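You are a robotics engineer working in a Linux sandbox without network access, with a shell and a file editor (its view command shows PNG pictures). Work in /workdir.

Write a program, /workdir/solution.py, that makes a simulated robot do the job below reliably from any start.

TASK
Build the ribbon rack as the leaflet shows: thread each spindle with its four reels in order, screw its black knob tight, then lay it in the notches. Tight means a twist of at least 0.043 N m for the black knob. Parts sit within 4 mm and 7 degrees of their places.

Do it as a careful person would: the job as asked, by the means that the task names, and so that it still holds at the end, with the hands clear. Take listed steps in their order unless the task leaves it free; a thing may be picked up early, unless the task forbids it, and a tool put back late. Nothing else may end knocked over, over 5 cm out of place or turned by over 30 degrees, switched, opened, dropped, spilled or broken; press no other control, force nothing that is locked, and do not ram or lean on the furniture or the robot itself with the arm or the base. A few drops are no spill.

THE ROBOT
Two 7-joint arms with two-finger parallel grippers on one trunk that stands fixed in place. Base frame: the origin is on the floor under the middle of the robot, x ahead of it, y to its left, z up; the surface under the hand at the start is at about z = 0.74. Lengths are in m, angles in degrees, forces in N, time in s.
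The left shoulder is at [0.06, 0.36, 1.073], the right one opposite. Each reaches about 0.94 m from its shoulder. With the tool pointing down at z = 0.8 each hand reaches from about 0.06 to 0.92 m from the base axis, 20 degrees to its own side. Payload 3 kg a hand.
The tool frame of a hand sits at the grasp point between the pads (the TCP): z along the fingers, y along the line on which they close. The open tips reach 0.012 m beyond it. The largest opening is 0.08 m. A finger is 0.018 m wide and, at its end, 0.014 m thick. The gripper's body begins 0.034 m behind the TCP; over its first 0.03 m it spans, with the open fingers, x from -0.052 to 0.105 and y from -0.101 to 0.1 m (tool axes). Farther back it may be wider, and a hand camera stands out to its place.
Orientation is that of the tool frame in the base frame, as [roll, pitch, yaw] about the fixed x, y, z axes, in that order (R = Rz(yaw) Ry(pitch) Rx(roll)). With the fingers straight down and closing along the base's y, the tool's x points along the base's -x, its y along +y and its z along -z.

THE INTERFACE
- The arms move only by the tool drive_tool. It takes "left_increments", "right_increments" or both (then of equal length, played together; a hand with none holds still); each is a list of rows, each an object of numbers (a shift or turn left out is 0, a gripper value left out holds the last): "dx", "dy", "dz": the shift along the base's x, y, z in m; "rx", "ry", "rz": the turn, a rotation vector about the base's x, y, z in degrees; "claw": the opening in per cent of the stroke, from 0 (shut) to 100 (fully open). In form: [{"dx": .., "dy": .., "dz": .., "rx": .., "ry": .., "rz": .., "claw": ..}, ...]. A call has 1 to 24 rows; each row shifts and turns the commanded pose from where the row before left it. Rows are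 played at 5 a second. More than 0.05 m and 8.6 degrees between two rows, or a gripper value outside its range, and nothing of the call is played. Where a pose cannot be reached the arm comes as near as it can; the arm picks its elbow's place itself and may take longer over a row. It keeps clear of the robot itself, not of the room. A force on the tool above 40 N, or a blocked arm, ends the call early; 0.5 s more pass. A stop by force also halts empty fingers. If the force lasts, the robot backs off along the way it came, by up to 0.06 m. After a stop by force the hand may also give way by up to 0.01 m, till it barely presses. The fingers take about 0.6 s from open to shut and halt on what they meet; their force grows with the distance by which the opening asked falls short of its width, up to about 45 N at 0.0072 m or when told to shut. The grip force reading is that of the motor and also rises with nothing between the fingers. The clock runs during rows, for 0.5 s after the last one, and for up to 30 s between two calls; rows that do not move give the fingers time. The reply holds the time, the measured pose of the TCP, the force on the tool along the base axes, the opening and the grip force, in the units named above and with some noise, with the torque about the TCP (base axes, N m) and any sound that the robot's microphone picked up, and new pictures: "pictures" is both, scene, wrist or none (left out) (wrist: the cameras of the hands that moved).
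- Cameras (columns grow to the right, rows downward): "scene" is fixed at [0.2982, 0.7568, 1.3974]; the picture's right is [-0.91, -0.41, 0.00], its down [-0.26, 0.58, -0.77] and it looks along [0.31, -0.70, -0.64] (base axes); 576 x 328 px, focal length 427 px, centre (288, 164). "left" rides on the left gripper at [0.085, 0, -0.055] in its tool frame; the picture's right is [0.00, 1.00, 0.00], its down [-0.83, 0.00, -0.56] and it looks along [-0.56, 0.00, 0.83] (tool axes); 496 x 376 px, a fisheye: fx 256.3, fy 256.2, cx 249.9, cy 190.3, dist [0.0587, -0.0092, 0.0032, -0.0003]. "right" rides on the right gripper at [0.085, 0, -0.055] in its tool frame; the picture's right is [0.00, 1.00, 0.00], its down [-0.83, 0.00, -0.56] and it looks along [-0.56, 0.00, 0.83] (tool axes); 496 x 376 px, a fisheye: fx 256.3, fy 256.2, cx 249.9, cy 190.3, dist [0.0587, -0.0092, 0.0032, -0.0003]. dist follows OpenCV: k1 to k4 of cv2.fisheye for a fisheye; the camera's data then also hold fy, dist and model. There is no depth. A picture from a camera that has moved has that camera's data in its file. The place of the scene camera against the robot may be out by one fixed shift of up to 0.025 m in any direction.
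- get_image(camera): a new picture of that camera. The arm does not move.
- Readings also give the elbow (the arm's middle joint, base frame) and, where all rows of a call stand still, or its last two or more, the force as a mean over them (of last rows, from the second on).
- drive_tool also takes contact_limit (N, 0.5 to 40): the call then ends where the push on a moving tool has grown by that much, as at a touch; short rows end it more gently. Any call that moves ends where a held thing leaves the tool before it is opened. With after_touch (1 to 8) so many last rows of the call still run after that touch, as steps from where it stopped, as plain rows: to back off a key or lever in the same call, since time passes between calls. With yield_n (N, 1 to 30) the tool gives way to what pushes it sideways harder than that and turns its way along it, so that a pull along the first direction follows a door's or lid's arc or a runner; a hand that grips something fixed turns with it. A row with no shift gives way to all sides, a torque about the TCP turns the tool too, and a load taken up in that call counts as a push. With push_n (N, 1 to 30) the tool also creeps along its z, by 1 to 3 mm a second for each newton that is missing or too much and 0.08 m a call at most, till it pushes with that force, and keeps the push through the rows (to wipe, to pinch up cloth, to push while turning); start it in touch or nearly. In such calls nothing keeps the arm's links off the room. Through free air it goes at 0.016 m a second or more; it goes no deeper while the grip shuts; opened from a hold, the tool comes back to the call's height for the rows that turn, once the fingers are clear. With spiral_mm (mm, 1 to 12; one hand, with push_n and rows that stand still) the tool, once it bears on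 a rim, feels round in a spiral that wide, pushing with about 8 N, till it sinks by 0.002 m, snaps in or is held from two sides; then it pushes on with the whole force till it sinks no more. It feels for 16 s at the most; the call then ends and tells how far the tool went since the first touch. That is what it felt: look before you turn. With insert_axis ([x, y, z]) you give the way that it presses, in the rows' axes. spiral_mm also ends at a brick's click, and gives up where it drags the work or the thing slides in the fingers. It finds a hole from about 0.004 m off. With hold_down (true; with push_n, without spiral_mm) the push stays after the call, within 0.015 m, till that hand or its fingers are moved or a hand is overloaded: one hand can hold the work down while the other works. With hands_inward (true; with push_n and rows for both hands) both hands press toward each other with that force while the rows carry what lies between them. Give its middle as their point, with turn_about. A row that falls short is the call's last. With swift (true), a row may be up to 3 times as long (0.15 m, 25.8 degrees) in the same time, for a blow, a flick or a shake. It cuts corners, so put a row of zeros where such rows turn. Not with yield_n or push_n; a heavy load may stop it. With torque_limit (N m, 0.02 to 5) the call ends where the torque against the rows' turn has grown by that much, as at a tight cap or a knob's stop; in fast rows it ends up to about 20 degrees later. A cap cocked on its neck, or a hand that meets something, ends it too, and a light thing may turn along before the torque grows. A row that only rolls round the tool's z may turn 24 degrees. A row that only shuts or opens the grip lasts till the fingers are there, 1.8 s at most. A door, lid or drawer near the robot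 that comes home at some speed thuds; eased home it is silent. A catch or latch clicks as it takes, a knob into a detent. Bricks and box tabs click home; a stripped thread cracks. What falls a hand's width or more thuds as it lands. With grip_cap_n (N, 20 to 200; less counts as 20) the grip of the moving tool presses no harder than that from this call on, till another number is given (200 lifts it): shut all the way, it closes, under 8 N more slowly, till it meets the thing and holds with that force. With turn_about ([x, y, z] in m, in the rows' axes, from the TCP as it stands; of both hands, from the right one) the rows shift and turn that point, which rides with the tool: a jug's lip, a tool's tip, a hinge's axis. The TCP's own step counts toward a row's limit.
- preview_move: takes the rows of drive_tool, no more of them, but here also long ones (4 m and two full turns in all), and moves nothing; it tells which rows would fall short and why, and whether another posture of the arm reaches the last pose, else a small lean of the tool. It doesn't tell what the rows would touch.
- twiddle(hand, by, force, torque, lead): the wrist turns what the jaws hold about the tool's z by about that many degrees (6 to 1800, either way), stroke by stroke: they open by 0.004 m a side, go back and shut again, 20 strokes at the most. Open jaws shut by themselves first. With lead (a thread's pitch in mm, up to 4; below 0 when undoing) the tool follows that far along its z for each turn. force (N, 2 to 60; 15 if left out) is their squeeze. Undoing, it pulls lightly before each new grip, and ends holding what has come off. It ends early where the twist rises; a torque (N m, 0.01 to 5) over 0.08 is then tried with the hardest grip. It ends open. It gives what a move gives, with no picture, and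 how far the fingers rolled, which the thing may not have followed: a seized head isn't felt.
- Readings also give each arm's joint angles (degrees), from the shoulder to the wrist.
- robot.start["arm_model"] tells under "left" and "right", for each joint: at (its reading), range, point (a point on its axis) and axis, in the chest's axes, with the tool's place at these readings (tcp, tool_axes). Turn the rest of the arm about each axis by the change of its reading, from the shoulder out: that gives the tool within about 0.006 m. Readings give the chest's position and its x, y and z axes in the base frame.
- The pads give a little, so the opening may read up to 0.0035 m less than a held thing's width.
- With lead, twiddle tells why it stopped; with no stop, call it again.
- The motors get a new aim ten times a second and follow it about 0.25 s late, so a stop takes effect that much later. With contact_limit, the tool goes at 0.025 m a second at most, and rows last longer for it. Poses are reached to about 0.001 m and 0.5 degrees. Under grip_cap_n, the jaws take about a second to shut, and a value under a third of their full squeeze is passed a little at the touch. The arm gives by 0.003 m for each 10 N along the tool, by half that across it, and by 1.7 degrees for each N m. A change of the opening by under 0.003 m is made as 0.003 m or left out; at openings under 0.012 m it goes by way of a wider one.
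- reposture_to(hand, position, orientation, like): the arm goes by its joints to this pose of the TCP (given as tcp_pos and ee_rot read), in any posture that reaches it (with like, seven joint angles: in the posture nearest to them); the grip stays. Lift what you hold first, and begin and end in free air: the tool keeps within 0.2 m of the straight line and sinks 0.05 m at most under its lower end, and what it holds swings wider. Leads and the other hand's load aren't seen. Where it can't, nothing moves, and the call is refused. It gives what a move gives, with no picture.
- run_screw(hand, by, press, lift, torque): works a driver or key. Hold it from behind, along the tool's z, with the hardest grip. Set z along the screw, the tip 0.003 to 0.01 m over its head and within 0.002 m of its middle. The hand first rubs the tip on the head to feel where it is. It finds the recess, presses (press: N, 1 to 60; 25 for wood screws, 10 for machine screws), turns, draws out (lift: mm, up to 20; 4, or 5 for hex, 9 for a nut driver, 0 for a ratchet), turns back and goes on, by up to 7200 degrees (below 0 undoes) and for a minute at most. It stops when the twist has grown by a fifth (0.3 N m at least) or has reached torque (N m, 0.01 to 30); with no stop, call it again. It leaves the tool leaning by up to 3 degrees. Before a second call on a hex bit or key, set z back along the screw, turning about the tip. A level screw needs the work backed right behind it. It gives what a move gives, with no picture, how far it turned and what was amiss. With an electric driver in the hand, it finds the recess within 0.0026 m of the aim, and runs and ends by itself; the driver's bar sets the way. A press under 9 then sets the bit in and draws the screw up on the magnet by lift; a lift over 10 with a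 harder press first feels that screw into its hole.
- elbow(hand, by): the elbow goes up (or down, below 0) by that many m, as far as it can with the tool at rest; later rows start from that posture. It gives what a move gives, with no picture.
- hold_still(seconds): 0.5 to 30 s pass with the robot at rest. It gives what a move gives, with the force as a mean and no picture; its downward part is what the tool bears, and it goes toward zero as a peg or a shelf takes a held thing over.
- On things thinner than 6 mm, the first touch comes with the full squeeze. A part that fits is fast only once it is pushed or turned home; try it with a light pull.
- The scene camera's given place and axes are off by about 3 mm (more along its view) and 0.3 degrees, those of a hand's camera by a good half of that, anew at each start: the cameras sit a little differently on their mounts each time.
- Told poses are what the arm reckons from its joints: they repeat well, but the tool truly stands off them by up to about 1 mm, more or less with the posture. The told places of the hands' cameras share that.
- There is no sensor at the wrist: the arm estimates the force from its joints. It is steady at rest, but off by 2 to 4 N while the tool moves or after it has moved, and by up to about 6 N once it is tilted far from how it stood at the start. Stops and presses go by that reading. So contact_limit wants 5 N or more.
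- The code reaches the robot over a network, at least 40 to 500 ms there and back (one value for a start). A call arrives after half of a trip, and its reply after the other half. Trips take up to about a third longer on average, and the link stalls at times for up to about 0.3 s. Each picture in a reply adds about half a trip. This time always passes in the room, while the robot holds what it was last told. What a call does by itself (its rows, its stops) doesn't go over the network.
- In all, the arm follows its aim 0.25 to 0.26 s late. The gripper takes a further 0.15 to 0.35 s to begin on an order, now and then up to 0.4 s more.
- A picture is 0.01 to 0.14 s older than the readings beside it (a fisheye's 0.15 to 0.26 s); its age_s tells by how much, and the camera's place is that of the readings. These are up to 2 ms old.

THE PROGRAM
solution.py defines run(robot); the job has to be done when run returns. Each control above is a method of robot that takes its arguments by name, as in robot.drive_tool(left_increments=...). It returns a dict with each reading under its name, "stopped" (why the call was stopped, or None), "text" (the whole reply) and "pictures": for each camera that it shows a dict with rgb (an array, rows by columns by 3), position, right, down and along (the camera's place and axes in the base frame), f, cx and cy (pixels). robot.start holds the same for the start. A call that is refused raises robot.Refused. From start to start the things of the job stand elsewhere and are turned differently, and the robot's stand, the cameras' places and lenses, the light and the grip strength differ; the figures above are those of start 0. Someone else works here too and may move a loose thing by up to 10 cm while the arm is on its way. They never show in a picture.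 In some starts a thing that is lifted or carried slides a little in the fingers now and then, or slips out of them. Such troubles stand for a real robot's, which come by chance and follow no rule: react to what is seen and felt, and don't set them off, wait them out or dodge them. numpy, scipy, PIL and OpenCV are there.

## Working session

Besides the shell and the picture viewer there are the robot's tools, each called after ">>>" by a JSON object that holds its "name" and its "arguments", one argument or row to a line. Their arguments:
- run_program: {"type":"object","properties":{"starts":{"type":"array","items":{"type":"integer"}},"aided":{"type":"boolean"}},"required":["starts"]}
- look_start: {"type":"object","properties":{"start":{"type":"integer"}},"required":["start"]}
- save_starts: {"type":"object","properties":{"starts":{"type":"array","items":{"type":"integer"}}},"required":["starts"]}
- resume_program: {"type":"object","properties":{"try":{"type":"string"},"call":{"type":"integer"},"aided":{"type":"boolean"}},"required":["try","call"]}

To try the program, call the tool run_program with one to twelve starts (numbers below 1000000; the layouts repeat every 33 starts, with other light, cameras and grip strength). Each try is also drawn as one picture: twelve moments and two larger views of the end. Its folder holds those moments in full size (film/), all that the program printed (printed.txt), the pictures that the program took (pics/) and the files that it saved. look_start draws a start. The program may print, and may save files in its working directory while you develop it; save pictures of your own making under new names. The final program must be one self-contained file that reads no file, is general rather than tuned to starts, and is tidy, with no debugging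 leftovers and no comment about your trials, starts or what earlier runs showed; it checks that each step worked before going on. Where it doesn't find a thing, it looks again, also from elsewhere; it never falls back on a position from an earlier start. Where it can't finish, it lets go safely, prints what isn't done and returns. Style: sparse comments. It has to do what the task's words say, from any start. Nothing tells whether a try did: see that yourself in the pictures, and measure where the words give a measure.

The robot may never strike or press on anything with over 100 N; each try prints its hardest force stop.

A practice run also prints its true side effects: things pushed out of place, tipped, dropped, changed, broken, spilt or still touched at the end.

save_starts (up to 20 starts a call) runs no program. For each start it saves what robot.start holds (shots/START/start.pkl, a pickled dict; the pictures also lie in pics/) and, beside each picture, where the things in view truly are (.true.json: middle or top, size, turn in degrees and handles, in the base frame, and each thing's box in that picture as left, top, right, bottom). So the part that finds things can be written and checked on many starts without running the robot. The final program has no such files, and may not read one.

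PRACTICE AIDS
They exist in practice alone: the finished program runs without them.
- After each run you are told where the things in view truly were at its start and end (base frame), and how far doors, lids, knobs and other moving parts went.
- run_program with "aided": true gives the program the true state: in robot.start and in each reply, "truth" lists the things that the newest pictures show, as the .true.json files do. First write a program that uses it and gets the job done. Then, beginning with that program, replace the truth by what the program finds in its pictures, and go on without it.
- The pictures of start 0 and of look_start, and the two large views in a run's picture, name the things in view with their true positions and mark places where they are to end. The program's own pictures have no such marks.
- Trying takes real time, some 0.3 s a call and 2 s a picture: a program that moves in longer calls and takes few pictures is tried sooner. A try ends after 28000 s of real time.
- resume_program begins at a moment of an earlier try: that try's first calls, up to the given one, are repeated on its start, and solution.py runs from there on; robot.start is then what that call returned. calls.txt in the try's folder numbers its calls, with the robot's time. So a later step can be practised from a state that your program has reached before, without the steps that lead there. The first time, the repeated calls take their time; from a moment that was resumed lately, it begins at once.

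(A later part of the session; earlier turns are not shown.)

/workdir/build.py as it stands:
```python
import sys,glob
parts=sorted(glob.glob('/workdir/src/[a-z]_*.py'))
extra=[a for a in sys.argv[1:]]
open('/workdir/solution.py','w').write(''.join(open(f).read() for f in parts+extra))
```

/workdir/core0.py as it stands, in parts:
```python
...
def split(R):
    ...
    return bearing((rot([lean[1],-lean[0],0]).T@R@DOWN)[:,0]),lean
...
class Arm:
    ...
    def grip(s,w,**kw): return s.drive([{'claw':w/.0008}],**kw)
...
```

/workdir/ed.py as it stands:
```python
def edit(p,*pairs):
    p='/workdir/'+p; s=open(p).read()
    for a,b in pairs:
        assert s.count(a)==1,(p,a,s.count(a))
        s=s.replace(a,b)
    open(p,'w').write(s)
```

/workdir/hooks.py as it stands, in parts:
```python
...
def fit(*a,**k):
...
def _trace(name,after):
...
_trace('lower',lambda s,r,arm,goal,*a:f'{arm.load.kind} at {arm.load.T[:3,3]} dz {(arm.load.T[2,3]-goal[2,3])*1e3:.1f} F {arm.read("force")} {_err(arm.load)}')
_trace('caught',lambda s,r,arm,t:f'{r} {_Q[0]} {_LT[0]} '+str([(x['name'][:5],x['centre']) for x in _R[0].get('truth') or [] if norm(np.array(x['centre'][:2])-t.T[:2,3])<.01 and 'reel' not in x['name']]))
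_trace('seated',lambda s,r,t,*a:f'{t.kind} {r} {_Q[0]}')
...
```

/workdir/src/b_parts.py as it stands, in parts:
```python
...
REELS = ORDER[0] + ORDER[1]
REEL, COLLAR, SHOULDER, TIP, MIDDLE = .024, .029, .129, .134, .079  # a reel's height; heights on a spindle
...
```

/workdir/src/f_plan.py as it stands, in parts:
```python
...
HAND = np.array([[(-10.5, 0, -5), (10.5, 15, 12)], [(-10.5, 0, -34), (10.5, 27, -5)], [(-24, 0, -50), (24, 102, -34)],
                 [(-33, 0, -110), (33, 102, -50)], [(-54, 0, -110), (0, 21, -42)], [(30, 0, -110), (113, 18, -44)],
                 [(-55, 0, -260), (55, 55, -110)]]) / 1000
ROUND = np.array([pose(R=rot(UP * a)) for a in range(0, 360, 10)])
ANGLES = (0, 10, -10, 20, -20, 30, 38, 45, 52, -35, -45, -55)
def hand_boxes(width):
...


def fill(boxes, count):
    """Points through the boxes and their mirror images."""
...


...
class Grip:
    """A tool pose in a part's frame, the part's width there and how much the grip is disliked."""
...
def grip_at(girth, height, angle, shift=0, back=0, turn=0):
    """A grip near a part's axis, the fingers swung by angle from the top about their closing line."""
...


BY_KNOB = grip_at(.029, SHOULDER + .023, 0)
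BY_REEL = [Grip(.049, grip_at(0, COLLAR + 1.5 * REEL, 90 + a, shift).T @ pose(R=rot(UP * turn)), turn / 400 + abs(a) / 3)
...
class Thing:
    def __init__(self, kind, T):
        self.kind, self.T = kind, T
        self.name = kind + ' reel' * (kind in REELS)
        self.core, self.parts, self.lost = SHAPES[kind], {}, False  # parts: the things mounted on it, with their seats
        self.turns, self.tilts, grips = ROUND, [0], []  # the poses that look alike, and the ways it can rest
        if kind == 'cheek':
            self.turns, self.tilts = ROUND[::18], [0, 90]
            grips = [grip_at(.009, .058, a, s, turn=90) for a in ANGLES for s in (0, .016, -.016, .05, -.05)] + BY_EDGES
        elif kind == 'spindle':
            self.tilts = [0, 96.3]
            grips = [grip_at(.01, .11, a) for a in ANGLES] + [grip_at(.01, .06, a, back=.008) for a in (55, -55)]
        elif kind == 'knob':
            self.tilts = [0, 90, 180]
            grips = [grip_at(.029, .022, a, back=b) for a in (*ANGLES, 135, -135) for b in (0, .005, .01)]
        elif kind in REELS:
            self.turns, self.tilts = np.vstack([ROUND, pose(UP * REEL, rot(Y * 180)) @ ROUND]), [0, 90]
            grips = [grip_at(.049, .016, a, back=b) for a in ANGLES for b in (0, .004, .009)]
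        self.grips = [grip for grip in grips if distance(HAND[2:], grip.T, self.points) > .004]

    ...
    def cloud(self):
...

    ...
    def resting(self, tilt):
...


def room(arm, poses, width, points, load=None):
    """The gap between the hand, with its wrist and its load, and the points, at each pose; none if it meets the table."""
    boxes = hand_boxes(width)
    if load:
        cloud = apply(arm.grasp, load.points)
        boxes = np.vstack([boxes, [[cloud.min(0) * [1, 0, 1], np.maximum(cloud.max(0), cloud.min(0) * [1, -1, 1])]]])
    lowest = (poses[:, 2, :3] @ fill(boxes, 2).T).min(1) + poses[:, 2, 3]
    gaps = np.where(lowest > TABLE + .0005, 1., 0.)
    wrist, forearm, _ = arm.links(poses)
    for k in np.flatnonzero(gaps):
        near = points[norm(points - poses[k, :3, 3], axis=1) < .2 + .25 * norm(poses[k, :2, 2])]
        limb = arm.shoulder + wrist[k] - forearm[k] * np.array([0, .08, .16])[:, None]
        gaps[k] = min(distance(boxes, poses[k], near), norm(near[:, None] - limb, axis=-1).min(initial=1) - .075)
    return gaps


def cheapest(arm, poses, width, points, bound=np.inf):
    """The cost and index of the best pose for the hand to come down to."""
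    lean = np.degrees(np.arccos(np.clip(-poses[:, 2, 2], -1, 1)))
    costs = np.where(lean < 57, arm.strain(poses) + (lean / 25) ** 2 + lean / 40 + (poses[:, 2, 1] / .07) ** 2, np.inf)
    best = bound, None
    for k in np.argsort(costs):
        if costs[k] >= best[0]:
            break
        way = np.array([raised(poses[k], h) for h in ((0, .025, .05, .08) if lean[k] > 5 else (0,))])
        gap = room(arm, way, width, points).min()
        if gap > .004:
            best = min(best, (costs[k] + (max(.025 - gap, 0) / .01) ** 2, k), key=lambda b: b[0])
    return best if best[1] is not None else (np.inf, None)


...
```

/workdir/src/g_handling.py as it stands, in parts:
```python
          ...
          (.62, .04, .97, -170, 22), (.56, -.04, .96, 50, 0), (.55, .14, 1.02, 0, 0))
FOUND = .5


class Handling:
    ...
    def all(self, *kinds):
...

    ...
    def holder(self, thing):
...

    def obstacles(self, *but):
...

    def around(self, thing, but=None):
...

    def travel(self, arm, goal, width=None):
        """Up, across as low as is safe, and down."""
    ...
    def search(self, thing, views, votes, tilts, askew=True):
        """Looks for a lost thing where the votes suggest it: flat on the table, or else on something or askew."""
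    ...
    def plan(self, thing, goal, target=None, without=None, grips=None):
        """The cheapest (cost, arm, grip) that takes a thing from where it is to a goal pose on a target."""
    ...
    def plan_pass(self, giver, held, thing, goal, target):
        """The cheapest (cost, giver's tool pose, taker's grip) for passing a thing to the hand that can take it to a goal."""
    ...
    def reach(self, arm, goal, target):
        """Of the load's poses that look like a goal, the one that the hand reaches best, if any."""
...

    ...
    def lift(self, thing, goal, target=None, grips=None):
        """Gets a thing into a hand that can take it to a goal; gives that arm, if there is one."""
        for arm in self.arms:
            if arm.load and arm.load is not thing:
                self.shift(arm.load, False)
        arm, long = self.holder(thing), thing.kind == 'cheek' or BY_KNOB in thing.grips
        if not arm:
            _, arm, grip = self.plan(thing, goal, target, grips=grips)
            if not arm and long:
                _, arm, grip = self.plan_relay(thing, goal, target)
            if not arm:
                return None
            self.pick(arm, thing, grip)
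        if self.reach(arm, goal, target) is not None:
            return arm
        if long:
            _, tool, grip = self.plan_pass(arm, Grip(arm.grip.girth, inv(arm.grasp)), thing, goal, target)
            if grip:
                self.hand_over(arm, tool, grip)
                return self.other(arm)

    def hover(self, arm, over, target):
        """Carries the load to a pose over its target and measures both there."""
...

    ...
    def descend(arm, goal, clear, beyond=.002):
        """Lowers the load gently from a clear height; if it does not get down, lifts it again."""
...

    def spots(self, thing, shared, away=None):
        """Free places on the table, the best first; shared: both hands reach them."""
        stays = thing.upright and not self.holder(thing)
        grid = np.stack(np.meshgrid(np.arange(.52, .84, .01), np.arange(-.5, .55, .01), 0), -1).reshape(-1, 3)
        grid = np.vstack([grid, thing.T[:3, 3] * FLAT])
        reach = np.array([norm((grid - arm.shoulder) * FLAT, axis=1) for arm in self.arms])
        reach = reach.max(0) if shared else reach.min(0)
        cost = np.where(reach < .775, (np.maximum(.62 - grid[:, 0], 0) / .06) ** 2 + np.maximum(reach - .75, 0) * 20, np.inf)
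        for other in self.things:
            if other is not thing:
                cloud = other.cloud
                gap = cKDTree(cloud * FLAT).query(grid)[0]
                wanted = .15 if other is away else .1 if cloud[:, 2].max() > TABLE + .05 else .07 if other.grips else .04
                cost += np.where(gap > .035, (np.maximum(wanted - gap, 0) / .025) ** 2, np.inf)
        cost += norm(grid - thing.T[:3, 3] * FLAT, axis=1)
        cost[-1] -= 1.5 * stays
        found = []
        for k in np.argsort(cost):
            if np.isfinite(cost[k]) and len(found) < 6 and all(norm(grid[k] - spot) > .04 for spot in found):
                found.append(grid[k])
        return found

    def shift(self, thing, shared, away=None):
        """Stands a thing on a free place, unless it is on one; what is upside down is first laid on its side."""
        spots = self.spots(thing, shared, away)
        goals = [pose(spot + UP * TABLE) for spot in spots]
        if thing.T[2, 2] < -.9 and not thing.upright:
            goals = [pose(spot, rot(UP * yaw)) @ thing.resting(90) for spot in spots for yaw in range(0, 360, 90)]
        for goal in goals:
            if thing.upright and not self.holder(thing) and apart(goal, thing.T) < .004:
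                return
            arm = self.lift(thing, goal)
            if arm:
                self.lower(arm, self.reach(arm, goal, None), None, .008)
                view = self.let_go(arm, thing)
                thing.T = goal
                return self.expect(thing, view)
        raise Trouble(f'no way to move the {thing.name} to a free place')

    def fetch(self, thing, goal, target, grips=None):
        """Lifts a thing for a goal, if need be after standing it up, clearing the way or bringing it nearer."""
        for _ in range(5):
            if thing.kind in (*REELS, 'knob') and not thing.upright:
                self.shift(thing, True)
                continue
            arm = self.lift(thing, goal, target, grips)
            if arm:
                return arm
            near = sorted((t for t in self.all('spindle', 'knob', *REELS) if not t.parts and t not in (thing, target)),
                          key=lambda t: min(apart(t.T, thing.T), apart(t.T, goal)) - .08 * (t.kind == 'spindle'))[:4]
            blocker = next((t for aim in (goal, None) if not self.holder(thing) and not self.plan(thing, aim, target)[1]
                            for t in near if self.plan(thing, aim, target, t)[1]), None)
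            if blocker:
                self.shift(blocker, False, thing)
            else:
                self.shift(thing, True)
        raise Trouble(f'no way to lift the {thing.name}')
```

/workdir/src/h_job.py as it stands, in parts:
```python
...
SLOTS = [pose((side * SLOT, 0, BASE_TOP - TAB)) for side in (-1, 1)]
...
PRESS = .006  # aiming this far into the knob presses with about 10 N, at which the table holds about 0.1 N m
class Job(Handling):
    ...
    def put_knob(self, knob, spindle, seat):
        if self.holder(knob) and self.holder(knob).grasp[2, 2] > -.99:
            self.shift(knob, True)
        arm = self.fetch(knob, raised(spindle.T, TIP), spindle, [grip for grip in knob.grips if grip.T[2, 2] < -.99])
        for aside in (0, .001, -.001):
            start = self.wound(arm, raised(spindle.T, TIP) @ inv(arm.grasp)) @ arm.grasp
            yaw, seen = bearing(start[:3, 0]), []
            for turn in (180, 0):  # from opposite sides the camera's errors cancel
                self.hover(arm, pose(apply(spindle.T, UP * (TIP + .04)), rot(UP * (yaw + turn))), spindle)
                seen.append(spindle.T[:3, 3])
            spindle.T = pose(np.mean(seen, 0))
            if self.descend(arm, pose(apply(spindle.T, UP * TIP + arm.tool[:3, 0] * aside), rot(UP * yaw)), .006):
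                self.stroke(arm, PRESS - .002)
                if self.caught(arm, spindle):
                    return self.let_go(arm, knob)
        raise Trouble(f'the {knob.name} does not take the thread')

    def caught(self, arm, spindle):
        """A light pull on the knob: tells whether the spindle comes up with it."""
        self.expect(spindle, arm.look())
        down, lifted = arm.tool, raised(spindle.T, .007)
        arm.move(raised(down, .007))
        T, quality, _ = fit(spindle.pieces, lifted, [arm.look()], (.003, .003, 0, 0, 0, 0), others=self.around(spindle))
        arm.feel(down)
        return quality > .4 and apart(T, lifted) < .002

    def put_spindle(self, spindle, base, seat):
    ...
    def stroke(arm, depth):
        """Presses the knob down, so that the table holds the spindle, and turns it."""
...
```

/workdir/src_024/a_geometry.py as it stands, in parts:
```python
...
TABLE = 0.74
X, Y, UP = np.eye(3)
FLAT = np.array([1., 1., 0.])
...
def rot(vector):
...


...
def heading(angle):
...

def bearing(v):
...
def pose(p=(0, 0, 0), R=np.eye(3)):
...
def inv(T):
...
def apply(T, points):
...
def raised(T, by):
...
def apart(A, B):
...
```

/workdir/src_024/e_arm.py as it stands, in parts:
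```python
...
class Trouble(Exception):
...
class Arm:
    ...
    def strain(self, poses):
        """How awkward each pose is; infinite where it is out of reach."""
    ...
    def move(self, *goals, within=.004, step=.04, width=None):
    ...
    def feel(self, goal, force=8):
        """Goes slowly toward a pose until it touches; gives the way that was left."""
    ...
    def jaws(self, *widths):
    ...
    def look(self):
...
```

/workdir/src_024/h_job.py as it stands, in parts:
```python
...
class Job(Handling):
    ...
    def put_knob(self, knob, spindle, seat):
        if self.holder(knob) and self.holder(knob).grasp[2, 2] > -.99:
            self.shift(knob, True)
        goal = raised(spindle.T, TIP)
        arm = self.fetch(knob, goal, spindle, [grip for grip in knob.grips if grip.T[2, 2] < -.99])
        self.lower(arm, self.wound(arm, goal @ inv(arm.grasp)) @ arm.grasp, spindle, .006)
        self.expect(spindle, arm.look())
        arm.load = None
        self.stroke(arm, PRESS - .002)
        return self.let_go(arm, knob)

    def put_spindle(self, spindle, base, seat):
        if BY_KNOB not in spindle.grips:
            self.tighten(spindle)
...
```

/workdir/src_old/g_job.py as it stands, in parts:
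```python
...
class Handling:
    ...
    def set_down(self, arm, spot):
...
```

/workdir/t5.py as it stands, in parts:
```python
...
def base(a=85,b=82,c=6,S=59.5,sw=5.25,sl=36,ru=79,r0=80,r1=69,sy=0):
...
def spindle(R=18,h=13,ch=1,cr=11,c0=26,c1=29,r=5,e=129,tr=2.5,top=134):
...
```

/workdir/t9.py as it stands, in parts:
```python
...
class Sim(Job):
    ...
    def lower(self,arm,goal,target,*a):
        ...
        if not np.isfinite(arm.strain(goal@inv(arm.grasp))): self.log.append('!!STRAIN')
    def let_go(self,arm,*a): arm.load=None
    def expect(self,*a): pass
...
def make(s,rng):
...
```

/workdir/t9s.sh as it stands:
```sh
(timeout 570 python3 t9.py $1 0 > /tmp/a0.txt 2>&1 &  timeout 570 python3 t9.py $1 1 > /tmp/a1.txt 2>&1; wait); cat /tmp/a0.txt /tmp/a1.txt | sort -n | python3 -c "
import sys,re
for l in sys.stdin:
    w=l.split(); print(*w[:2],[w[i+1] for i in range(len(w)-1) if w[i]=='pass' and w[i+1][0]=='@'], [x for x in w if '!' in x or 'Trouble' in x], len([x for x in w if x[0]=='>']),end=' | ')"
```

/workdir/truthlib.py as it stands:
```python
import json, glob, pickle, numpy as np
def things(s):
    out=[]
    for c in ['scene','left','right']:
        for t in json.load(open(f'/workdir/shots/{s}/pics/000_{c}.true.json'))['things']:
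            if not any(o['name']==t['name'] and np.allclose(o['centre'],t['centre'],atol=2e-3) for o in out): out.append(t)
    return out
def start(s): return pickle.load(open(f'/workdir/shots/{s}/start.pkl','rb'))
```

```bash
cd /workdir; python3 - <<'E'
from ed import edit
edit('src/h_job.py',
('''                self.stroke(arm, PRESS - .002)
                if self.caught(arm, spindle):
                    return self.let_go(arm, knob)
''','''                arm.load = None
                self.stroke(arm, PRESS - .002)
                if not self.stays(arm, spindle):
                    return self.let_go(arm, knob)
                arm.load = knob
'''),
('''    def caught(self, arm, spindle):
        """A light pull on the knob: tells whether the spindle comes up with it."""
        self.expect(spindle, arm.look())
        down, lifted = arm.tool, raised(spindle.T, .007)
        arm.move(raised(down, .007))
        T, quality, _ = fit(spindle.pieces, lifted, [arm.look()], (.003, .003, 0, 0, 0, 0), others=self.around(spindle))
        arm.feel(down)
        return quality > .4 and apart(T, lifted) < .002
''','''    def stays(self, arm, spindle):
        """A light pull on the knob: tells whether the spindle stays behind."""
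        self.expect(spindle, arm.look())
        down = arm.tool
        arm.move(raised(down, .007))
        T, quality, _ = fit(*spindle.body, [arm.look()], (.003, .003, 0, 0, 0, 0), others=self.around(spindle))
        arm.feel(down)
        return quality > .4 and apart(T, spindle.T) < .002
'''))
edit('hooks.py',("_trace('caught'","_trace('stays'"))
edit('t9.py',("    def let_go(self","    def hover(self,*a): pass\n    def descend(self,*a): return True\n    def stays(self,*a): return False\n    def let_go(self"))
E
bash t9s.sh 1
```

```text
0 4s ['@L[0.5]', '@L[0.5]'] [] 2 | 1 4s ['@R[0.5]', '@R[0.5]'] [] 2 | 2 3s ['@R[0.5]', '@R[0.5]'] [] 1 | 3 5s ['@L[0.5]', '@L[0.5]'] [] 3 | 4 5s ['@L[0.5]', '@L[0.5]'] [] 2 | 5 4s ['@R[0.5]', '@R[0.5]'] [] 2 | 6 3s ['@L[0.5]', '@L[0.5]'] [] 1 | 7 3s ['@L[0.5]', '@L[0.5]'] [] 2 | 8 3s ['@L[0.5]', '@L[0.5]'] [] 2 | 9 5s ['@L[0.5]', '@L[0.5]'] [] 1 | 10 8s ['@L[0.5]', '@L[0.5]'] [] 2 | 11 4s ['@L[0.5]', '@L[0.5]'] [] 2 | 12 5s ['@L[0.5]', '@L[0.5]'] [] 2 | 13 5s ['@R[0.5]', '@R[0.5]'] [] 2 | 14 5s ['@L[0.5]', '@L[0.5]'] [] 2 | 15 4s ['@L[0.5]'] [] 2 | 16 4s ['@L[0.5]', '@L[0.5]'] [] 2 | 17 6s ['@L[0.5]', '@L[0.5]'] [] 1 | 18 3s ['@L[0.5]', '@L[0.5]'] [] 2 | 19 4s ['@L[0.5]', '@L[0.5]'] [] 1 | 20 4s ['@L[0.5]', '@L[0.5]'] [] 2 | 21 3s ['@L[0.5]', '@L[0.5]'] [] 2 | 22 14s ['@L[0.5]', '@L[0.5]'] [] 3 | 23 7s ['@R/20°[0.5]', '@R[0.5]'] [] 3 | 24 10s ['@R[0.5]', '@R[0.5]'] [] 3 | 25 6s ['@L[0.5]', '@L[0.5]'] [] 2 | 26 5s ['@L[0.5]', '@R[0.5]'] [] 2 | 27 5s ['@L[0.5]', '@L[0.5]'] [] 2 | 28 4s ['@R[0.5]', '@R[0.5]'] [] 2 | 29 3s ['@R[0.5]'] [] 2 | 30 8s ['@L[0.5]', '@L[0.5]'] [] 2 | 31 4s ['@L[0.5]', '@L[0.5]'] [] 2 | 32 3s ['@L[0.5]', '@L[0.5]'] [] 2 | 
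```

```bash
cd /workdir; cat > t14.py <<'E'
# offline: can the planner recover parts that lie in odd ways?
from t9 import *
rng=np.random.default_rng(int(sys.argv[1])); N=int(sys.argv[2])
cases=[('knob',90),('knob',180),('red',90),('spindle',96.3),('cheek',90)]
if sys.argv[3:]: cases=[cases[int(i)] for i in sys.argv[3:]]
for k,tilt in cases:
    out=[]; t0=time.time()
    for n in range(N):
        J=None
        while not J: J=make(int(rng.integers(33)),rng)
        t=J.all(k)[0]; base=J.all('base')[0]; ob=cKDTree(J.obstacles(t)*FLAT)
        while True:
            t.T=pose((rng.uniform(.5,.86),rng.uniform(-.4,.45),0),rot(UP*rng.uniform(0,360)))@t.resting(tilt)
            if ob.query(t.cloud*FLAT)[0].min()>.008 and t.cloud[:,0].min()>.475: break
        p=t.T[:2,3].round(2)
        try:
            if k=='cheek':
                g=base.T@SLOTS[0]; arm=J.fetch(t,g,base); J.lower(arm,J.reach(arm,g,base),base)
            elif k=='spindle': J.shift(t,True)
            else:
                sp=J.all('spindle')[0]; J.fetch(t,raised(sp.T,TIP),sp,[g for g in t.grips if g.T[2,2]<-.99] if k=='knob' else None)
        except Trouble as e: J.log.append(f'!!{p}')
        out.append(' '.join(x for x in J.log if x[0]!='>'))
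    print(k,tilt,'%.0fs'%((time.time()-t0)/N),'fails',sum('!!' in o for o in out),'of',N,'\n   ',' | '.join(out),flush=True)
E
(timeout 570 python3 t14.py 1 10 0 1 2 > /tmp/a0.txt 2>&1 & timeout 570 python3 t14.py 1 10 3 4 > /tmp/a1.txt 2>&1; wait); cat /tmp/a0.txt /tmp/a1.txt
```

```text
knob 90 20s fails 10 of 10 
    !![ 0.6  -0.03] | !![ 0.8  -0.15] | !![0.86 0.43] | !![0.84 0.03] | !![0.53 0.05] | !![ 0.71 -0.17] | !![0.56 0.27] | !![ 0.8  -0.18] | !![0.69 0.35] | !![0.56 0.3 ]
knob 180 10s fails 10 of 10 
    !![ 0.75 -0.25] | !![0.81 0.14] | !![ 0.59 -0.18] | !![ 0.74 -0.01] | !![ 0.63 -0.31] | !![0.78 0.25] | !![ 0.68 -0.22] | !![0.78 0.05] | !![ 0.64 -0.2 ] | !![ 0.73 -0.08]
red 90 19s fails 10 of 10 
    !![0.73 0.32] | !![0.5 0.3] | !![ 0.5  -0.34] | !![ 0.77 -0.35] | !![ 0.58 -0.06] | !![ 0.79 -0.09] | !![0.65 0.43] | !![ 0.59 -0.15] | !![0.59 0.14] | !![ 0.55 -0.08]
spindle 96.3 1s fails 10 of 10 
    !![0.61 0.17] | !![0.62 0.43] | !![ 0.73 -0.13] | !![ 0.65 -0.46] | !![0.79 0.2 ] | !![ 0.52 -0.12] | !![0.85 0.17] | !![0.74 0.44] | !![0.67 0.26] | !![0.87 0.19]
cheek 90 1s fails 0 of 10 
    cheeL[1.0] pass @R[1.0] | cheeL[1.0] pass @R/10°[1.0] | cheeR[1.0] pass @L[1.0] | cheeL[1.0] pass @R[1.0] | cheeL[1.0] pass @R[1.0] | cheeR[1.0] pass @L[1.0] | cheeR[1.0] pass @L[1.0] | cheeL[1.0] pass @R/20°[0.3] | cheeL(4)[1.0] pass @R/20°[1.0] | cheeR[1.0] pass @L[1.0]
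```

```bash
cd /workdir; grep -H -E "Trouble" runs/0{15,16,17,21,24}_*/printed.txt | grep -v "not to be found" | sed 's/printed.txt:Trouble://; s/runs\///' | uniq -c | cut -c1-100; echo; python3 - <<'E'
import glob,re,numpy as np
for f in sorted(glob.glob('runs/0[12][714]_*/printed.txt')):
    out=[]
    for l in open(f):
        m=re.search(r'grasp (\w+) q \S+ moved \[(.*?)\]',l)
        if m and m.group(1)!='spindle' and float(m.group(2).split()[2])>2.5 or m and float(m.group(2).split()[2])>6: out.append((m.group(1),m.group(2).split()[2]))
    if out: print(f.split('/')[1],out)
E
```

```text
      1 017_start0/ the left arm fell short.
      1 017_start1/ the yellow reel slipped out.
      1 017_start1/ the front knob is not where it was.
      3 017_start1/ the right arm fell short.
      1 017_start23/ the orange reel slipped out.
      1 017_start23/ the green reel is not where it was.
      1 017_start3/ the green reel slipped out.
      1 017_start3/ the left arm fell short.
      5 017_start31/ not found: spindle.
      7 017_start31/ the red reel is not where it was.
      2 017_start9/ the front knob is not where it was.
      2 017_start9/ the left arm fell short.
      1 021_start10/ the orange reel slipped out.
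      1 021_start10/ the pink reel slipped out.
      1 021_start10/ the back knob is not where it was.
      1 021_start28/ the blue reel is not where it was.
      1 021_start4/ the yellow reel slipped out.
      1 021_start4/ the back knob is not where it was.
      1 021_start7/ the back spindle slipped out.
      1 024_start10/ the right arm fell short.
      1 024_start10/ the back spindle is not in its place.
      1 024_start14/ the front knob is not in its place.
      6 024_start14/ no way to move the front knob to a free place.
      1 024_start15/ the blue reel is not where it was.
      1 024_start15/ the back spindle slipped out.
      1 024_start15/ the fingers met something beside the back spindle.
      1 024_start18/ the purple reel is not where it was.
      1 024_start20/ the red reel slipped out.
      1 024_start20/ the green reel slipped out.
      1 024_start21/ the front spindle is not in its place.
      1 024_start7/ the teal reel slipped out.
      1 024_start7/ the blue reel slipped out.

017_start1 [('blue', '5.4')]
017_start3 [('yellow', '7.1')]
021_start10 [('knob', '5.')]
021_start12 [('teal', '5.8')]
021_start13 [('cheek', '14.2')]
021_start6 [('spindle', '6.2')]
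021_start8 [('purple', '4.6')]
024_start20 [('spindle', '6.2')]
024_start22 [('green', '3.7')]
```

```bash
cd /workdir; python3 - <<'E'
from ed import edit
edit('src/f_plan.py',
("""[(-54, 0, -110), (0, 21, -42)], [(30, 0, -110), (113, 18, -44)],
                 [(-55, 0, -260), (55, 55, -110)]]) / 1000""",
"""[(-54, 0, -110), (0, 21, -42)], [(30, 0, -110), (100, 18, -44)],
                 [(100, 0, -110), (113, 18, -52)], [(-55, 0, -260), (55, 55, -110)]]) / 1000"""),
("""[grip_at(.01, .06, a, back=.008) for a in (55, -55)]""","""[grip_at(.035, .007, a) for a in (90, -90)]"""),
("""            grips = [grip_at(.029, .022, a, back=b) for a in (*ANGLES, 135, -135) for b in (0, .005, .01)]
""","""            grips = [grip_at(.029, .022, a, back=b) for a in ANGLES for b in (0, .005, .01)]
            grips += [grip_at(.029, h, a, back=.003) for h, a in ((.024, 90), (.024, -90), (.015, 128))]
"""),
("""            grips = [grip_at(.049, .016, a, back=b) for a in ANGLES for b in (0, .004, .009)]
""","""            grips = [grip_at(.049, .016, a, back=b) for a in ANGLES for b in (0, .004, .009)] + [grip_at(.049, .012, 90, back=.002)]
"""),
('''def room(arm, poses, width, points, load=None):
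    """The gap between the hand, with its wrist and its load, and the points, at each pose; none if it meets the table."""
''','''def above_table(boxes, poses):
    return (poses[:, 2, :3] @ fill(boxes, 2).T).min(1) + poses[:, 2, 3] > TABLE + .0005


def room(arm, poses, width, points, load=None):
    """The gap between the hand, with its wrist and its load, and the points, at each pose; none if it meets the table."""
'''),
('''    lowest = (poses[:, 2, :3] @ fill(boxes, 2).T).min(1) + poses[:, 2, 3]
    gaps = np.where(lowest > TABLE + .0005, 1., 0.)
''','''    gaps = above_table(boxes, poses).astype(float)
'''),
('''    costs = np.where(lean < 57, arm.strain(poses) + (lean / 25) ** 2 + lean / 40 + (poses[:, 2, 1] / .07) ** 2, np.inf)
''','''    costs = arm.strain(poses) + (lean / 25) ** 2 + lean / 40 + (poses[:, 2, 1] / .07) ** 2
    costs[(lean > 57) | ~above_table(hand_boxes(width), poses)] = np.inf
'''))
edit('src/g_handling.py',
("thing.kind == 'cheek' or BY_KNOB in thing.grips","thing.kind in ('cheek', 'spindle')"),
('''    def shift(self, thing, shared, away=None):
        """Stands a thing on a free place, unless it is on one; what is upside down is first laid on its side."""
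        spots = self.spots(thing, shared, away)
        goals = [pose(spot + UP * TABLE) for spot in spots]
        if thing.T[2, 2] < -.9 and not thing.upright:
            goals = [pose(spot, rot(UP * yaw)) @ thing.resting(90) for spot in spots for yaw in range(0, 360, 90)]
        for goal in goals:
            if thing.upright and not self.holder(thing) and apart(goal, thing.T) < .004:
                return
            arm = self.lift(thing, goal)
            if arm:
                self.lower(arm, self.reach(arm, goal, None), None, .008)
                view = self.let_go(arm, thing)
                thing.T = goal
                return self.expect(thing, view)
        raise Trouble(f'no way to move the {thing.name} to a free place')
''','''    def set_down(self, thing, goal, fall=0):
        """Takes a thing to a pose on the table, or just above it; tells whether there was a way."""
        arm = self.lift(thing, raised(goal, fall))
        if arm:
            self.lower(arm, self.reach(arm, raised(goal, fall), None), None, .008, 0 if fall else .002)
            view = self.let_go(arm, thing)
            thing.T = goal
            self.expect(thing, view)
        return bool(arm)

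    def shift(self, thing, shared, away=None):
        """Stands a thing on a free place, unless it is on one."""
        for spot in self.spots(thing, shared, away):
            goal = pose(spot + UP * TABLE)
            if thing.upright and not self.holder(thing) and apart(goal, thing.T) < .004 or self.set_down(thing, goal):
                return
        raise Trouble(f'no way to move the {thing.name} to a free place')

    def tip_up(self, thing):
        """Tips a reel or knob upright with a leaning hand, or else lays it down where that can be done."""
        spots, trial = self.spots(thing, False, wide=.15), copy.copy(thing)
        if any(self.set_down(thing, pose(spot + UP * TABLE), FALL) for spot in spots):
            return
        for spot, turn, arm in itertools.product(spots, (0, 40, -40), self.arms):
            trial.T = pose(spot, rot(UP * (bearing(arm.shoulder - spot) + turn))) @ thing.resting(90)
            if self.plan(trial, pose(spot + UP * (TABLE + FALL)), without=thing)[1]:
                if any(self.set_down(thing, trial.T, fall) for fall in (0, FALL, 2 * FALL)):
                    return
        raise Trouble(f'no way to stand the {thing.name} up')
'''),
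('''                self.shift(thing, True)
                continue
''','''                self.tip_up(thing)
                continue
'''),
("def spots(self, thing, shared, away=None):","def spots(self, thing, shared, away=None, wide=0):"),
("cost += np.where(gap > .035, (np.maximum(wanted - gap, 0) / .025) ** 2, np.inf)","cost += np.where(gap > .035, (np.maximum(max(wanted, wide) - gap, 0) / .025) ** 2, np.inf)"),
("FOUND = .5\n","FOUND = .5\nFALL = .005  # a leaning hand lets go this far above the table\n"))
E
(timeout 570 python3 t14.py 1 12 0 1 > /tmp/a0.txt 2>&1 & timeout 570 python3 t14.py 1 12 2 3 > /tmp/a1.txt 2>&1; wait); cat /tmp/a0.txt /tmp/a1.txt
```

```text
knob 90 4s fails 12 of 12 
    !![ 0.6  -0.03] | !![ 0.8  -0.15] | !![0.86 0.43] | !![0.84 0.03] | !![0.53 0.05] | !![ 0.71 -0.17] | !![0.56 0.27] | !![ 0.8  -0.18] | !![0.69 0.35] | !![0.56 0.3 ] | !![ 0.76 -0.26] | !![0.81 0.15]
knob 180 4s fails 12 of 12 
    !![ 0.59 -0.18] | !![ 0.74 -0.01] | !![ 0.63 -0.31] | !![0.78 0.25] | !![ 0.68 -0.22] | !![0.78 0.05] | !![ 0.64 -0.2 ] | !![ 0.73 -0.08] | !![0.74 0.32] | !![0.51 0.3 ] | !![ 0.51 -0.34] | !![ 0.77 -0.34]
red 90 1s fails 0 of 12 
    redL/55°(4)[0.8] @L/35°[0.8] redL | redL/38°(6)[1.8] @L/52°[1.8] redL | redL/10°[0.4] @L[0.4] redL/39°[1.8] @L/52°[1.8] redL | redR/38°[1.8] @R/52°[1.8] redR/38°[0.8] | redR/39°[1.8] @R/52°[1.8] redR/30°[0.8] | redL(10)[0.4] @L[0.4] redL/38°[1.8] @L/52°[1.8] redL | redL/36°(7)[0.8] @L/35°[0.8] redR/55°[0.8] @R/35°[0.8] redR/10° | redL/55°[0.8] @L/35°[0.8] redL | redL/39°[1.8] @L/52°[1.8] redL | redL/10°(7)[0.4] @L[0.4] redL/38°[1.8] @L/52°[1.8] redL | redL/55°[0.8] @L/35°[0.8] redL | redL/39°(8)[1.8] @L/52°[1.8] redL
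spindle 96.3 1s fails 5 of 12 
    !![0.63 0.04] | spinL/6° pass | spinL/6° pass | spinL/6° pass | spinR/6°(10) pass | !![0.77 0.35] | !![0.6  0.29] | !![ 0.9  -0.45] | spinR/6°(4) pass | spinR/6° pass | spinR/6° pass | !![ 0.62 -0.05]
```

```bash
cd /workdir; cat > t15.py <<'E'
from t9 import *
rng=np.random.default_rng(1); J=make(0,rng); arm=J.arms[0]
t=J.all('knob')[0]
def low(T,w): return ((T[2,:3]@fill(hand_boxes(w),2).T).min()+T[2,3]-TABLE)*1e3
for g in t.grips:
    a=np.degrees(np.arctan2(-g.T[0,2],-g.T[2,2]))
    if abs(a)<29: continue
    out=[]
    for tilt in (0,90,180):
        P=t.resting(tilt)@t.turns@g.T; k=P[:,2,2].argmin() if tilt==90 else 0
        out.append('%4.0f° %5.1f'%(np.degrees(np.arccos(-P[k,2,2])),low(P[k],g.opening)))
    print('%4.0f'%a,(g.T[:3,3]*1e3).round(1),out)
t=J.all('spindle')[0]
for yaw in range(0,360,30):
    t.T=pose((.62,.0,0),rot(UP*yaw))@t.resting(96.3); J.things=[t]
    print(yaw,[[round(cheapest(a,t.T@t.turns@g.T,g.opening,np.empty((0,3)))[0],1) for a in J.arms] for g in t.grips[-2:]],
       [[round(J.plan_pass(a,g,t,pose((.62,0,TABLE)),None)[0],1) for a in J.arms] for g in t.grips[-2:]] if yaw==0 else '')
E
python3 t15.py
```

```text
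  30 [ 0.  0. 22.] ['  30°   6.4', '  60° -57.1', ' 150° -243.7']
  30 [ 2.5  0.  26.3] ['  30°  10.7', '  60° -54.6', ' 150° -248.0']
  30 [ 5.   0.  30.7] ['  30°  15.0', '  60° -52.1', ' 150° -252.3']
  38 [ 0.  0. 22.] ['  38°   6.1', '  52° -42.3', ' 142° -229.7']
  38 [ 3.1  0.  25.9] ['  38°  10.0', '  52° -39.2', ' 142° -233.7']
  38 [ 6.2  0.  29.9] ['  38°  14.0', '  52° -36.1', ' 142° -237.6']
  45 [ 0.  0. 22.] ['  45°   6.1', '  45° -28.4', ' 135° -213.7']
  45 [ 3.5  0.  25.5] ['  45°   9.6', '  45° -24.8', ' 135° -217.3']
  45 [ 7.1  0.  29.1] ['  45°  13.2', '  45° -21.3', ' 135° -220.8']
  52 [ 0.  0. 22.] ['  52°   5.3', '  38° -13.8', ' 128° -194.4']
  52 [ 3.9  0.  25.1] ['  52°   8.4', '  38°  -9.9', ' 128° -197.5']
  52 [ 7.9  0.  28.2] ['  52°  11.5', '  38°  -6.0', ' 128° -200.6']
 -35 [ 0.  0. 22.] ['  35°  -0.2', '  55°  -5.4', ' 145° -235.5']
 -35 [-2.9  0.  26.1] ['  35°   3.9', '  55°  -2.5', ' 145° -239.6']
 -35 [-5.7  0.  30.2] ['  35°   8.0', '  55°   0.3', ' 145° -243.7']
 -45 [ 0.  0. 22.] ['  45° -21.1', '  45°  -1.2', ' 135° -213.7']
 -45 [-3.5  0.  25.5] ['  45° -17.6', '  45°   2.4', ' 135° -217.3']
 -45 [-7.1  0.  29.1] ['  45° -14.1', '  45°   5.9', ' 135° -220.8']
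 -55 [ 0.  0. 22.] ['  55° -40.7', '  35°  -1.1', ' 125° -185.2']
 -55 [-4.1  0.  24.9] ['  55° -37.9', '  35°   3.0', ' 125° -188.1']
 -55 [-8.2  0.  27.7] ['  55° -35.0', '  35°   7.1', ' 125° -190.9']
  90 [ 3.  0. 24.] ['  90° -31.0', '   0°   5.8', '  90° -106.0']
 -90 [-3.  0. 24.] ['  90° -89.0', '   0°   5.8', '  90° -48.0']
 128 [ 2.4  0.  13.2] [' 128° -190.3', '  38°   1.2', '  52° -39.2']
0 [[np.float64(0.4), np.float64(0.4)], [np.float64(0.3), np.float64(0.3)]] [[np.float64(0.9), np.float64(1.0)], [np.float64(0.7), np.float64(0.7)]]
30 [[np.float64(0.3), np.float64(0.8)], [np.float64(0.4), np.float64(0.3)]] 
60 [[np.float64(0.3), inf], [np.float64(0.9), np.float64(0.2)]] 
90 [[np.float64(0.2), inf], [inf, np.float64(0.2)]] 
120 [[np.float64(0.2), np.float64(1.1)], [inf, np.float64(0.3)]] 
150 [[np.float64(0.3), np.float64(0.5)], [np.float64(0.8), np.float64(0.3)]] 
180 [[np.float64(0.3), np.float64(0.3)], [np.float64(0.4), np.float64(0.4)]] 
210 [[np.float64(0.5), np.float64(0.3)], [np.float64(0.3), np.float64(0.8)]] 
240 [[np.float64(1.1), np.float64(0.2)], [np.float64(0.3), inf]] 
270 [[inf, np.float64(0.2)], [np.float64(0.2), inf]] 
300 [[inf, np.float64(0.3)], [np.float64(0.2), np.float64(0.9)]] 
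330 [[np.float64(0.8), np.float64(0.3)], [np.float64(0.3), np.float64(0.4)]] 
```

```bash
cd /workdir; python3 - <<'E'
from ed import edit
edit('src/f_plan.py',
("""[grip_at(.035, .007, a) for a in (90, -90)]""","""[grip_at(.035, .007, a) for a in (96, -96, 120, -115)]
            grips += [grip_at(.01, .05, a, back=.004) for a in (96, -96, 120, -115)]"""),
("""[grip_at(.029, h, a, back=.003) for h, a in ((.024, 90), (.024, -90), (.015, 128))]""",
 """[grip_at(.029, h, a, back=b) for h, a, b in ((.022, -38, .01), (.024, 90, .002), (.024, -90, .002), (.015, -128, .003))]"""))
edit('src/g_handling.py',("(0, FALL, 2 * FALL)","(0, FALL, .012)"))
E
(timeout 570 python3 t14.py 1 12 0 1 > /tmp/a0.txt 2>&1 & timeout 570 python3 t14.py 1 20 2 3 > /tmp/a1.txt 2>&1; wait); cat /tmp/a0.txt /tmp/a1.txt
```

```text
knob 90 4s fails 6 of 12 
    !![ 0.6  -0.03] | knobR[0.4] @R[0.4] knobR/52°[2.0] @R/38°[2.0] knobR knobL | knobL/52°(7)[2.0] @L/38°[2.0] knobL | !![0.84 0.03] | knobR/52°(6)[2.0] @R/38°[2.0] knobR knobL | knobR[0.4] @R[0.4] knobR/52°[2.0] @R/38°[2.0] knobR knobL | knobL[0.4] @L[0.4] knobL/52°[2.0] @L/38°[2.0] knobL | !![ 0.8  -0.18] | !![0.69 0.35] | !![0.56 0.3 ] | knobR[0.4] @R[0.4] knobR/52°[2.0] @R/38°[2.0] knobR knobL | !![0.81 0.15]
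knob 180 4s fails 5 of 12 
    knobR/52°[0.6] @R/38°[0.6] knobR/52°[2.0] @R/38°[2.0] knobR knobL | !![ 0.74 -0.01] | knobR/52°(8)[0.6] @R/38°[0.6] knobR/52°[2.0] @R/38°[2.0] knobR | !![0.78 0.25] | knobR/52°[0.6] @R/38°[0.6] knobR/52°[2.0] @R/38°[2.0] knobR knobL | !![0.78 0.05] | !![ 0.64 -0.2 ] | !![ 0.73 -0.08] | knobL/52°[0.6] @L/38°[0.6] knobL/52°(5)[2.0] @L/38°[2.0] knobL | knobL/52°[0.6] @L/38°[0.6] knobL/52°[2.0] @L/38°[2.0] knobL | knobR/52°[0.6] @R/38°[0.6] knobR/52°[2.0] @R/38°[2.0] knobR | knobR/52°[0.6] @R/38°[0.6] knobR/52°[2.0] @R/38°[2.0] knobR knobL
red 90 2s fails 1 of 20 
    redL/55°(4)[0.8] @L/35°[0.8] redL | redL/38°(6)[1.8] @L/52°[1.8] redL | redL/10°[0.4] @L[0.4] redL/39°[1.8] @L/52°[1.8] redL | redR/38°[1.8] @R/52°[1.8] redR/38°[0.8] | redR/39°[1.8] @R/52°[1.8] redR/30°[0.8] | redL(10)[0.4] @L[0.4] redL/38°[1.8] @L/52°[1.8] redL | redL/36°(7)[0.8] @L/35°[0.8] redR/55°[0.8] @R/35°[0.8] redR/10° | redL/55°[0.8] @L/35°[0.8] redL | redL/39°[1.8] @L/52°[1.8] redL | redL/10°(7)[0.4] @L[0.4] redL/38°[1.8] @L/52°[1.8] redL | redL/55°[0.8] @L/35°[0.8] redL | redL/39°(8)[1.8] @L/52°[1.8] redL | redL/38°(6)[1.8] @L/52°[1.8] redL/30°[0.8] | redL/55°[0.8] @L/35°[0.8] redL | redL/10°(7)[0.4] @L[0.4] redL/38°[1.8] @L/52°[1.8] redL | redL[0.4] @L[0.4] redL/38°[1.8] @L/52°[1.8] redL | redR/38°[1.8] @R/52°[1.8] redR | redR/55°[0.8] @R/35°[0.8] redR/38°[0.8] | redR/35°(7)[1.8] @R/35°[1.8] redR/56°[0.8] @R/35°[0.8] redR/30°[0.8] | !![ 0.79 -0.09]
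spindle 96.3 2s fails 4 of 20 
    !![0.64 0.06] | spinL/10°(9)[0.8] pass @R/10° | spinL(4) pass | spinL pass | !![ 0.84 -0.14] | spinL/10°[0.8] pass | spinR[0.8] pass | !![ 0.85 -0.15] | spinL pass | spinL[0.8] pass | spinL pass | spinR/10°(5)[0.8] pass | spinR pass | spinR pass | spinL pass | spinL pass | spinR pass | !![ 0.8  -0.13] | spinL[0.8] pass @R/10° | spinR pass
```

```bash
cd /workdir; python3 - <<'E'
from ed import edit
edit('src/f_plan.py',
("""[grip_at(.029, h, a, back=b) for h, a, b in ((.022, -38, .01), (.024, 90, .002), (.024, -90, .002), (.015, -128, .003))]""",
 """[grip_at(.029, .022, -38, back=.01), grip_at(.029, .015, -128, back=.003), grip_at(.029, .016, 180)]
            grips += [grip_at(.029, .024, a, back=.002) for a in (90, -90)] + by_faces(.031)"""),
("""[grip_at(.049, .016, a, back=b) for a in ANGLES for b in (0, .004, .009)] + [grip_at(.049, .012, 90, back=.002)]
""","""[grip_at(.049, .016, a, back=b) for a in ANGLES for b in (0, .004, .009)]
            grips += [grip_at(.049, .012, 90, back=.002)] + by_faces(REEL)
"""),
("""BY_KNOB = grip_at""",'''def by_faces(length):
    """Grips on the two ends of a round part that lies on its side."""
    return [Grip(length, grip_at(0, length / 2, 90, back=.004).T @ pose(R=rot(UP * a)), 1) for a in (90, -90)]


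BY_KNOB = grip_at'''))
edit('src/g_handling.py',
('''        """Tips a reel or knob upright with a leaning hand, or else lays it down where that can be done."""
        spots, trial = self.spots(thing, False, wide=.15), copy.copy(thing)
        if any(self.set_down(thing, pose(spot + UP * TABLE), FALL) for spot in spots):
            return
        for spot, turn, arm in itertools.product(spots, (0, 40, -40), self.arms):
            trial.T = pose(spot, rot(UP * (bearing(arm.shoulder - spot) + turn))) @ thing.resting(90)
            if self.plan(trial, pose(spot + UP * (TABLE + FALL)), without=thing)[1]:
                if any(self.set_down(thing, trial.T, fall) for fall in (0, FALL, .012)):
                    return
        raise Trouble(f'no way to stand the {thing.name} up')
''','''        """Tips a reel or knob upright with a leaning hand, or takes it a step toward that; tells whether there was a way."""
        spots, trial = self.spots(thing, False, wide=.15), copy.copy(thing)
        if any(self.set_down(thing, pose(spot + UP * TABLE), FALL) for spot in spots):
            return True
        for spot, turn, arm in itertools.product(spots, (0, 40, -40), self.arms):
            trial.T = pose(spot, rot(UP * (bearing(arm.shoulder - spot) + turn))) @ thing.resting(90)
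            if self.plan(trial, pose(spot + UP * (TABLE + FALL)), without=thing)[1]:
                if any(self.set_down(thing, trial.T, fall) for fall in (0, FALL, .012)):
                    return True
        return any(self.set_down(thing, pose(spot) @ thing.resting(180)) for spot in spots)
'''),
('''        for _ in range(5):
            if thing.kind in (*REELS, 'knob') and not thing.upright:
                self.tip_up(thing)
                continue
            arm = self.lift(thing, goal, target, grips)
            if arm:
                return arm
''','''        for _ in range(7):
            if thing.upright or thing.kind in ('cheek', 'spindle'):
                arm = self.lift(thing, goal, target, grips)
                if arm:
                    return arm
            elif self.tip_up(thing):
                continue
'''))
E
(timeout 570 python3 t14.py 1 16 0 1 > /tmp/a0.txt 2>&1 & timeout 570 python3 t14.py 1 20 2 > /tmp/a1.txt 2>&1; wait); cat /tmp/a0.txt /tmp/a1.txt | cut -c1-1200
```

```text
knob 90 8s fails 4 of 16 
    pinkR knobR/52°(7)[2.0] @R/38°[2.0] knobR | knobR[0.4] @R[0.4] knobR/52°[2.0] @R/38°[2.0] knobR knobL | knobL/52°(7)[2.0] @L/38°[2.0] knobL | !![0.84 0.03] | knobR/52°(6)[2.0] @R/38°[2.0] knobR knobL | knobR[0.4] @R[0.4] knobR/52°[2.0] @R/38°[2.0] knobR knobL | knobL[0.4] @L[0.4] knobL/52°[2.0] @L/38°[2.0] knobL | knobR/10°(4)[1.0] @R[1.0] knobR/52°[2.0] @R/38°[2.0] knobR knobL | spinL knobL(7)[0.4] @L[0.4] knobL/52°[2.0] @L/38°[2.0] knobL | spinL !![0.56 0.3 ] | knobR[0.4] @R[0.4] knobR/52°[2.0] @R/38°[2.0] knobR knobL | !![0.81 0.15] | knobR[0.4] @R[0.4] knobR/52°[2.0] @R/38°[2.0] knobR knobL | knobR(9)[1.0] @R[1.0] knobR/52°[2.0] @R/38°[2.0] knobR knobL | knobR/10°(9)[1.0] @R[1.0] knobR/52°[2.0] @R/38°[2.0] knobR | !![0.85 0.19]
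knob 180 11s fails 5 of 16 
    knobL/52°[0.6] @L/38°[0.6] knobL/52°[2.0] @L/38°[2.0] knobL knobR | knobR/52°[0.6] @R/38°[0.6] knobR/52°[2.0] @R/38°[2.0] knobR | knobL knobL/52°[0.6] @L/38°[0.6] knobL/52°(5)[2.0] @L/38°[2.0] knobL | knobL/52°[0.6] @L/38°[0.6] knobL/52°[2.0] @L/38°[2.0] knobL | knobL(5) knobL knobL knobL knobL knobL knobL !![0.57 0.06] | knobL/52°[0.6] @L/38°[0.6] knobL/52°[2.0] @L/38°[2.0] knobL | knobR/52°[0.6] @R/38°[0.6] knobR/52°[2.0] @R/38°[2.0] knobR | knobR/52°[0.6] @R/38°[0.6] knobR/52°[2.0] @R/38°[2.0] knobR knobL | !![0.64 0.08] | knobR/52°[0.6] @R/38°[0.6] knobR/52°[2.0] @R/38°[2.0] knobR | knobL knobL/52°[0.6] @L/38°[0.6] knobL/52°(9)[2.0] @L/38°[2.0] knobL | knobL/52°[0.6] @L/38°[0.6] knobL/52°(7)[2.0] @L/38°[2.0] knobL !![0.64 0.44] | knobR knobR/52°[0.6] @R/38°[0.6] knobR/52°[2.0] @R/38°[2.0] knobR | knobL/52°[0.6] @L/38°[0.6] knobL/52°[2.0] @L/38°[2.0] knobL | !![0.83 0.37] | knobL knobL knobL knobL knobL knobL knobL !![0.52 0.3 ]
red 90 1s fails 0 of 20 
    redL/55°(4)[0.8] @L/35°[0.8] redL | redL/38°(6)[1.8] @L/52°[1.8] redL | redL/10°[0.4] @L[0.4] redL/39°[1.8] @L/52°[1.8] redL | redR/38°[1.8] @R/52°[1.8] redR/38°[0.8] | redR/39°[1.8] @R/52°[1.8] redR/30°[0.8] | redL/10°[1.0] @L[1.0] redL/38°[1.8] @L/52°[1.8] redL | redL/36°(7)[0.8] @L/35°[0.8] redR/55°[0.8] @R/35°[0.8] redR/10° | redL/55°[0.8] @L/35°[0.8] redL | redL/39°[1.8] @L/52°[1.8] redL | redL/10°(7)[0.4] @L[0.4] redL/38°[1.8] @L/52°[1.8] redL | redL/55°[0.8] @L/35°[0.8] redL | redL/39°(8)[1.8] @L/52°[1.8] redL | redL/38°(6)[1.8] @L/52°[1.8] redL/30°[0.8] | redL/55°[0.8] @L/35°[0.8] redL | redL/10°(7)[0.4] @L[0.4] redL/38°[1.8] @L/52°[1.8] redL | redL[0.4] @L[0.4] redL/38°[1.8] @L/52°[1.8] redL | redR/38°[1.8] @R/52°[1.8] redR | redR/55°[0.8] @R/35°[0.8] redR/38°[0.8] | redR[1.0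] @R[1.0] redR/56°[0.8] @R/35°[0.8] redR/30°[0.8] | redR/10°[1.0] @R[1.0] redR/55°[1.8] @R/35°[1.8] redR
```

```bash
cd /workdir; cat > ex16.py <<'E'


_DROPS={'cheek':(35,.03),'spindle':(35,.02),'red':(56,.06),'knob':(50,.08)}
_hv=Handling.hover
def _h(self,arm,over,target):
    t=arm.load
    if t.kind in _DROPS and not t.parts and t.upright:
        tilt,h=_DROPS.pop(t.kind); spot=self.spots(t,False,wide=.13)[0]
        best=None
        for yaw in range(0,360,20):
            for az in range(0,360,20):
                T=pose(spot,rot(heading(az)*(tilt+25*(t.kind=='red')))@rot(UP*yaw)); T=raised(T,TABLE+h-apply(T,t.points)[:,2].min())
                tool=T@inv(arm.grasp)
                c=arm.strain(tool)+abs(tool[2,1])*20
                if np.isfinite(c) and (best is None or c<best[0]) and room(arm,tool[None],arm.grip.opening,self.obstacles())[0]>.01: best=c,tool
        if best:
            self.travel(arm,best[1]); arm.load=None; arm.jaws(arm.grip.opening+.004); t.lost=True
            raise Trouble(f'TEST dropped the {t.name}')
    return _hv(self,arm,over,target)
Handling.hover=_h
E
python3 build.py hooks.py ex16.py
```

```text
(no output)
```

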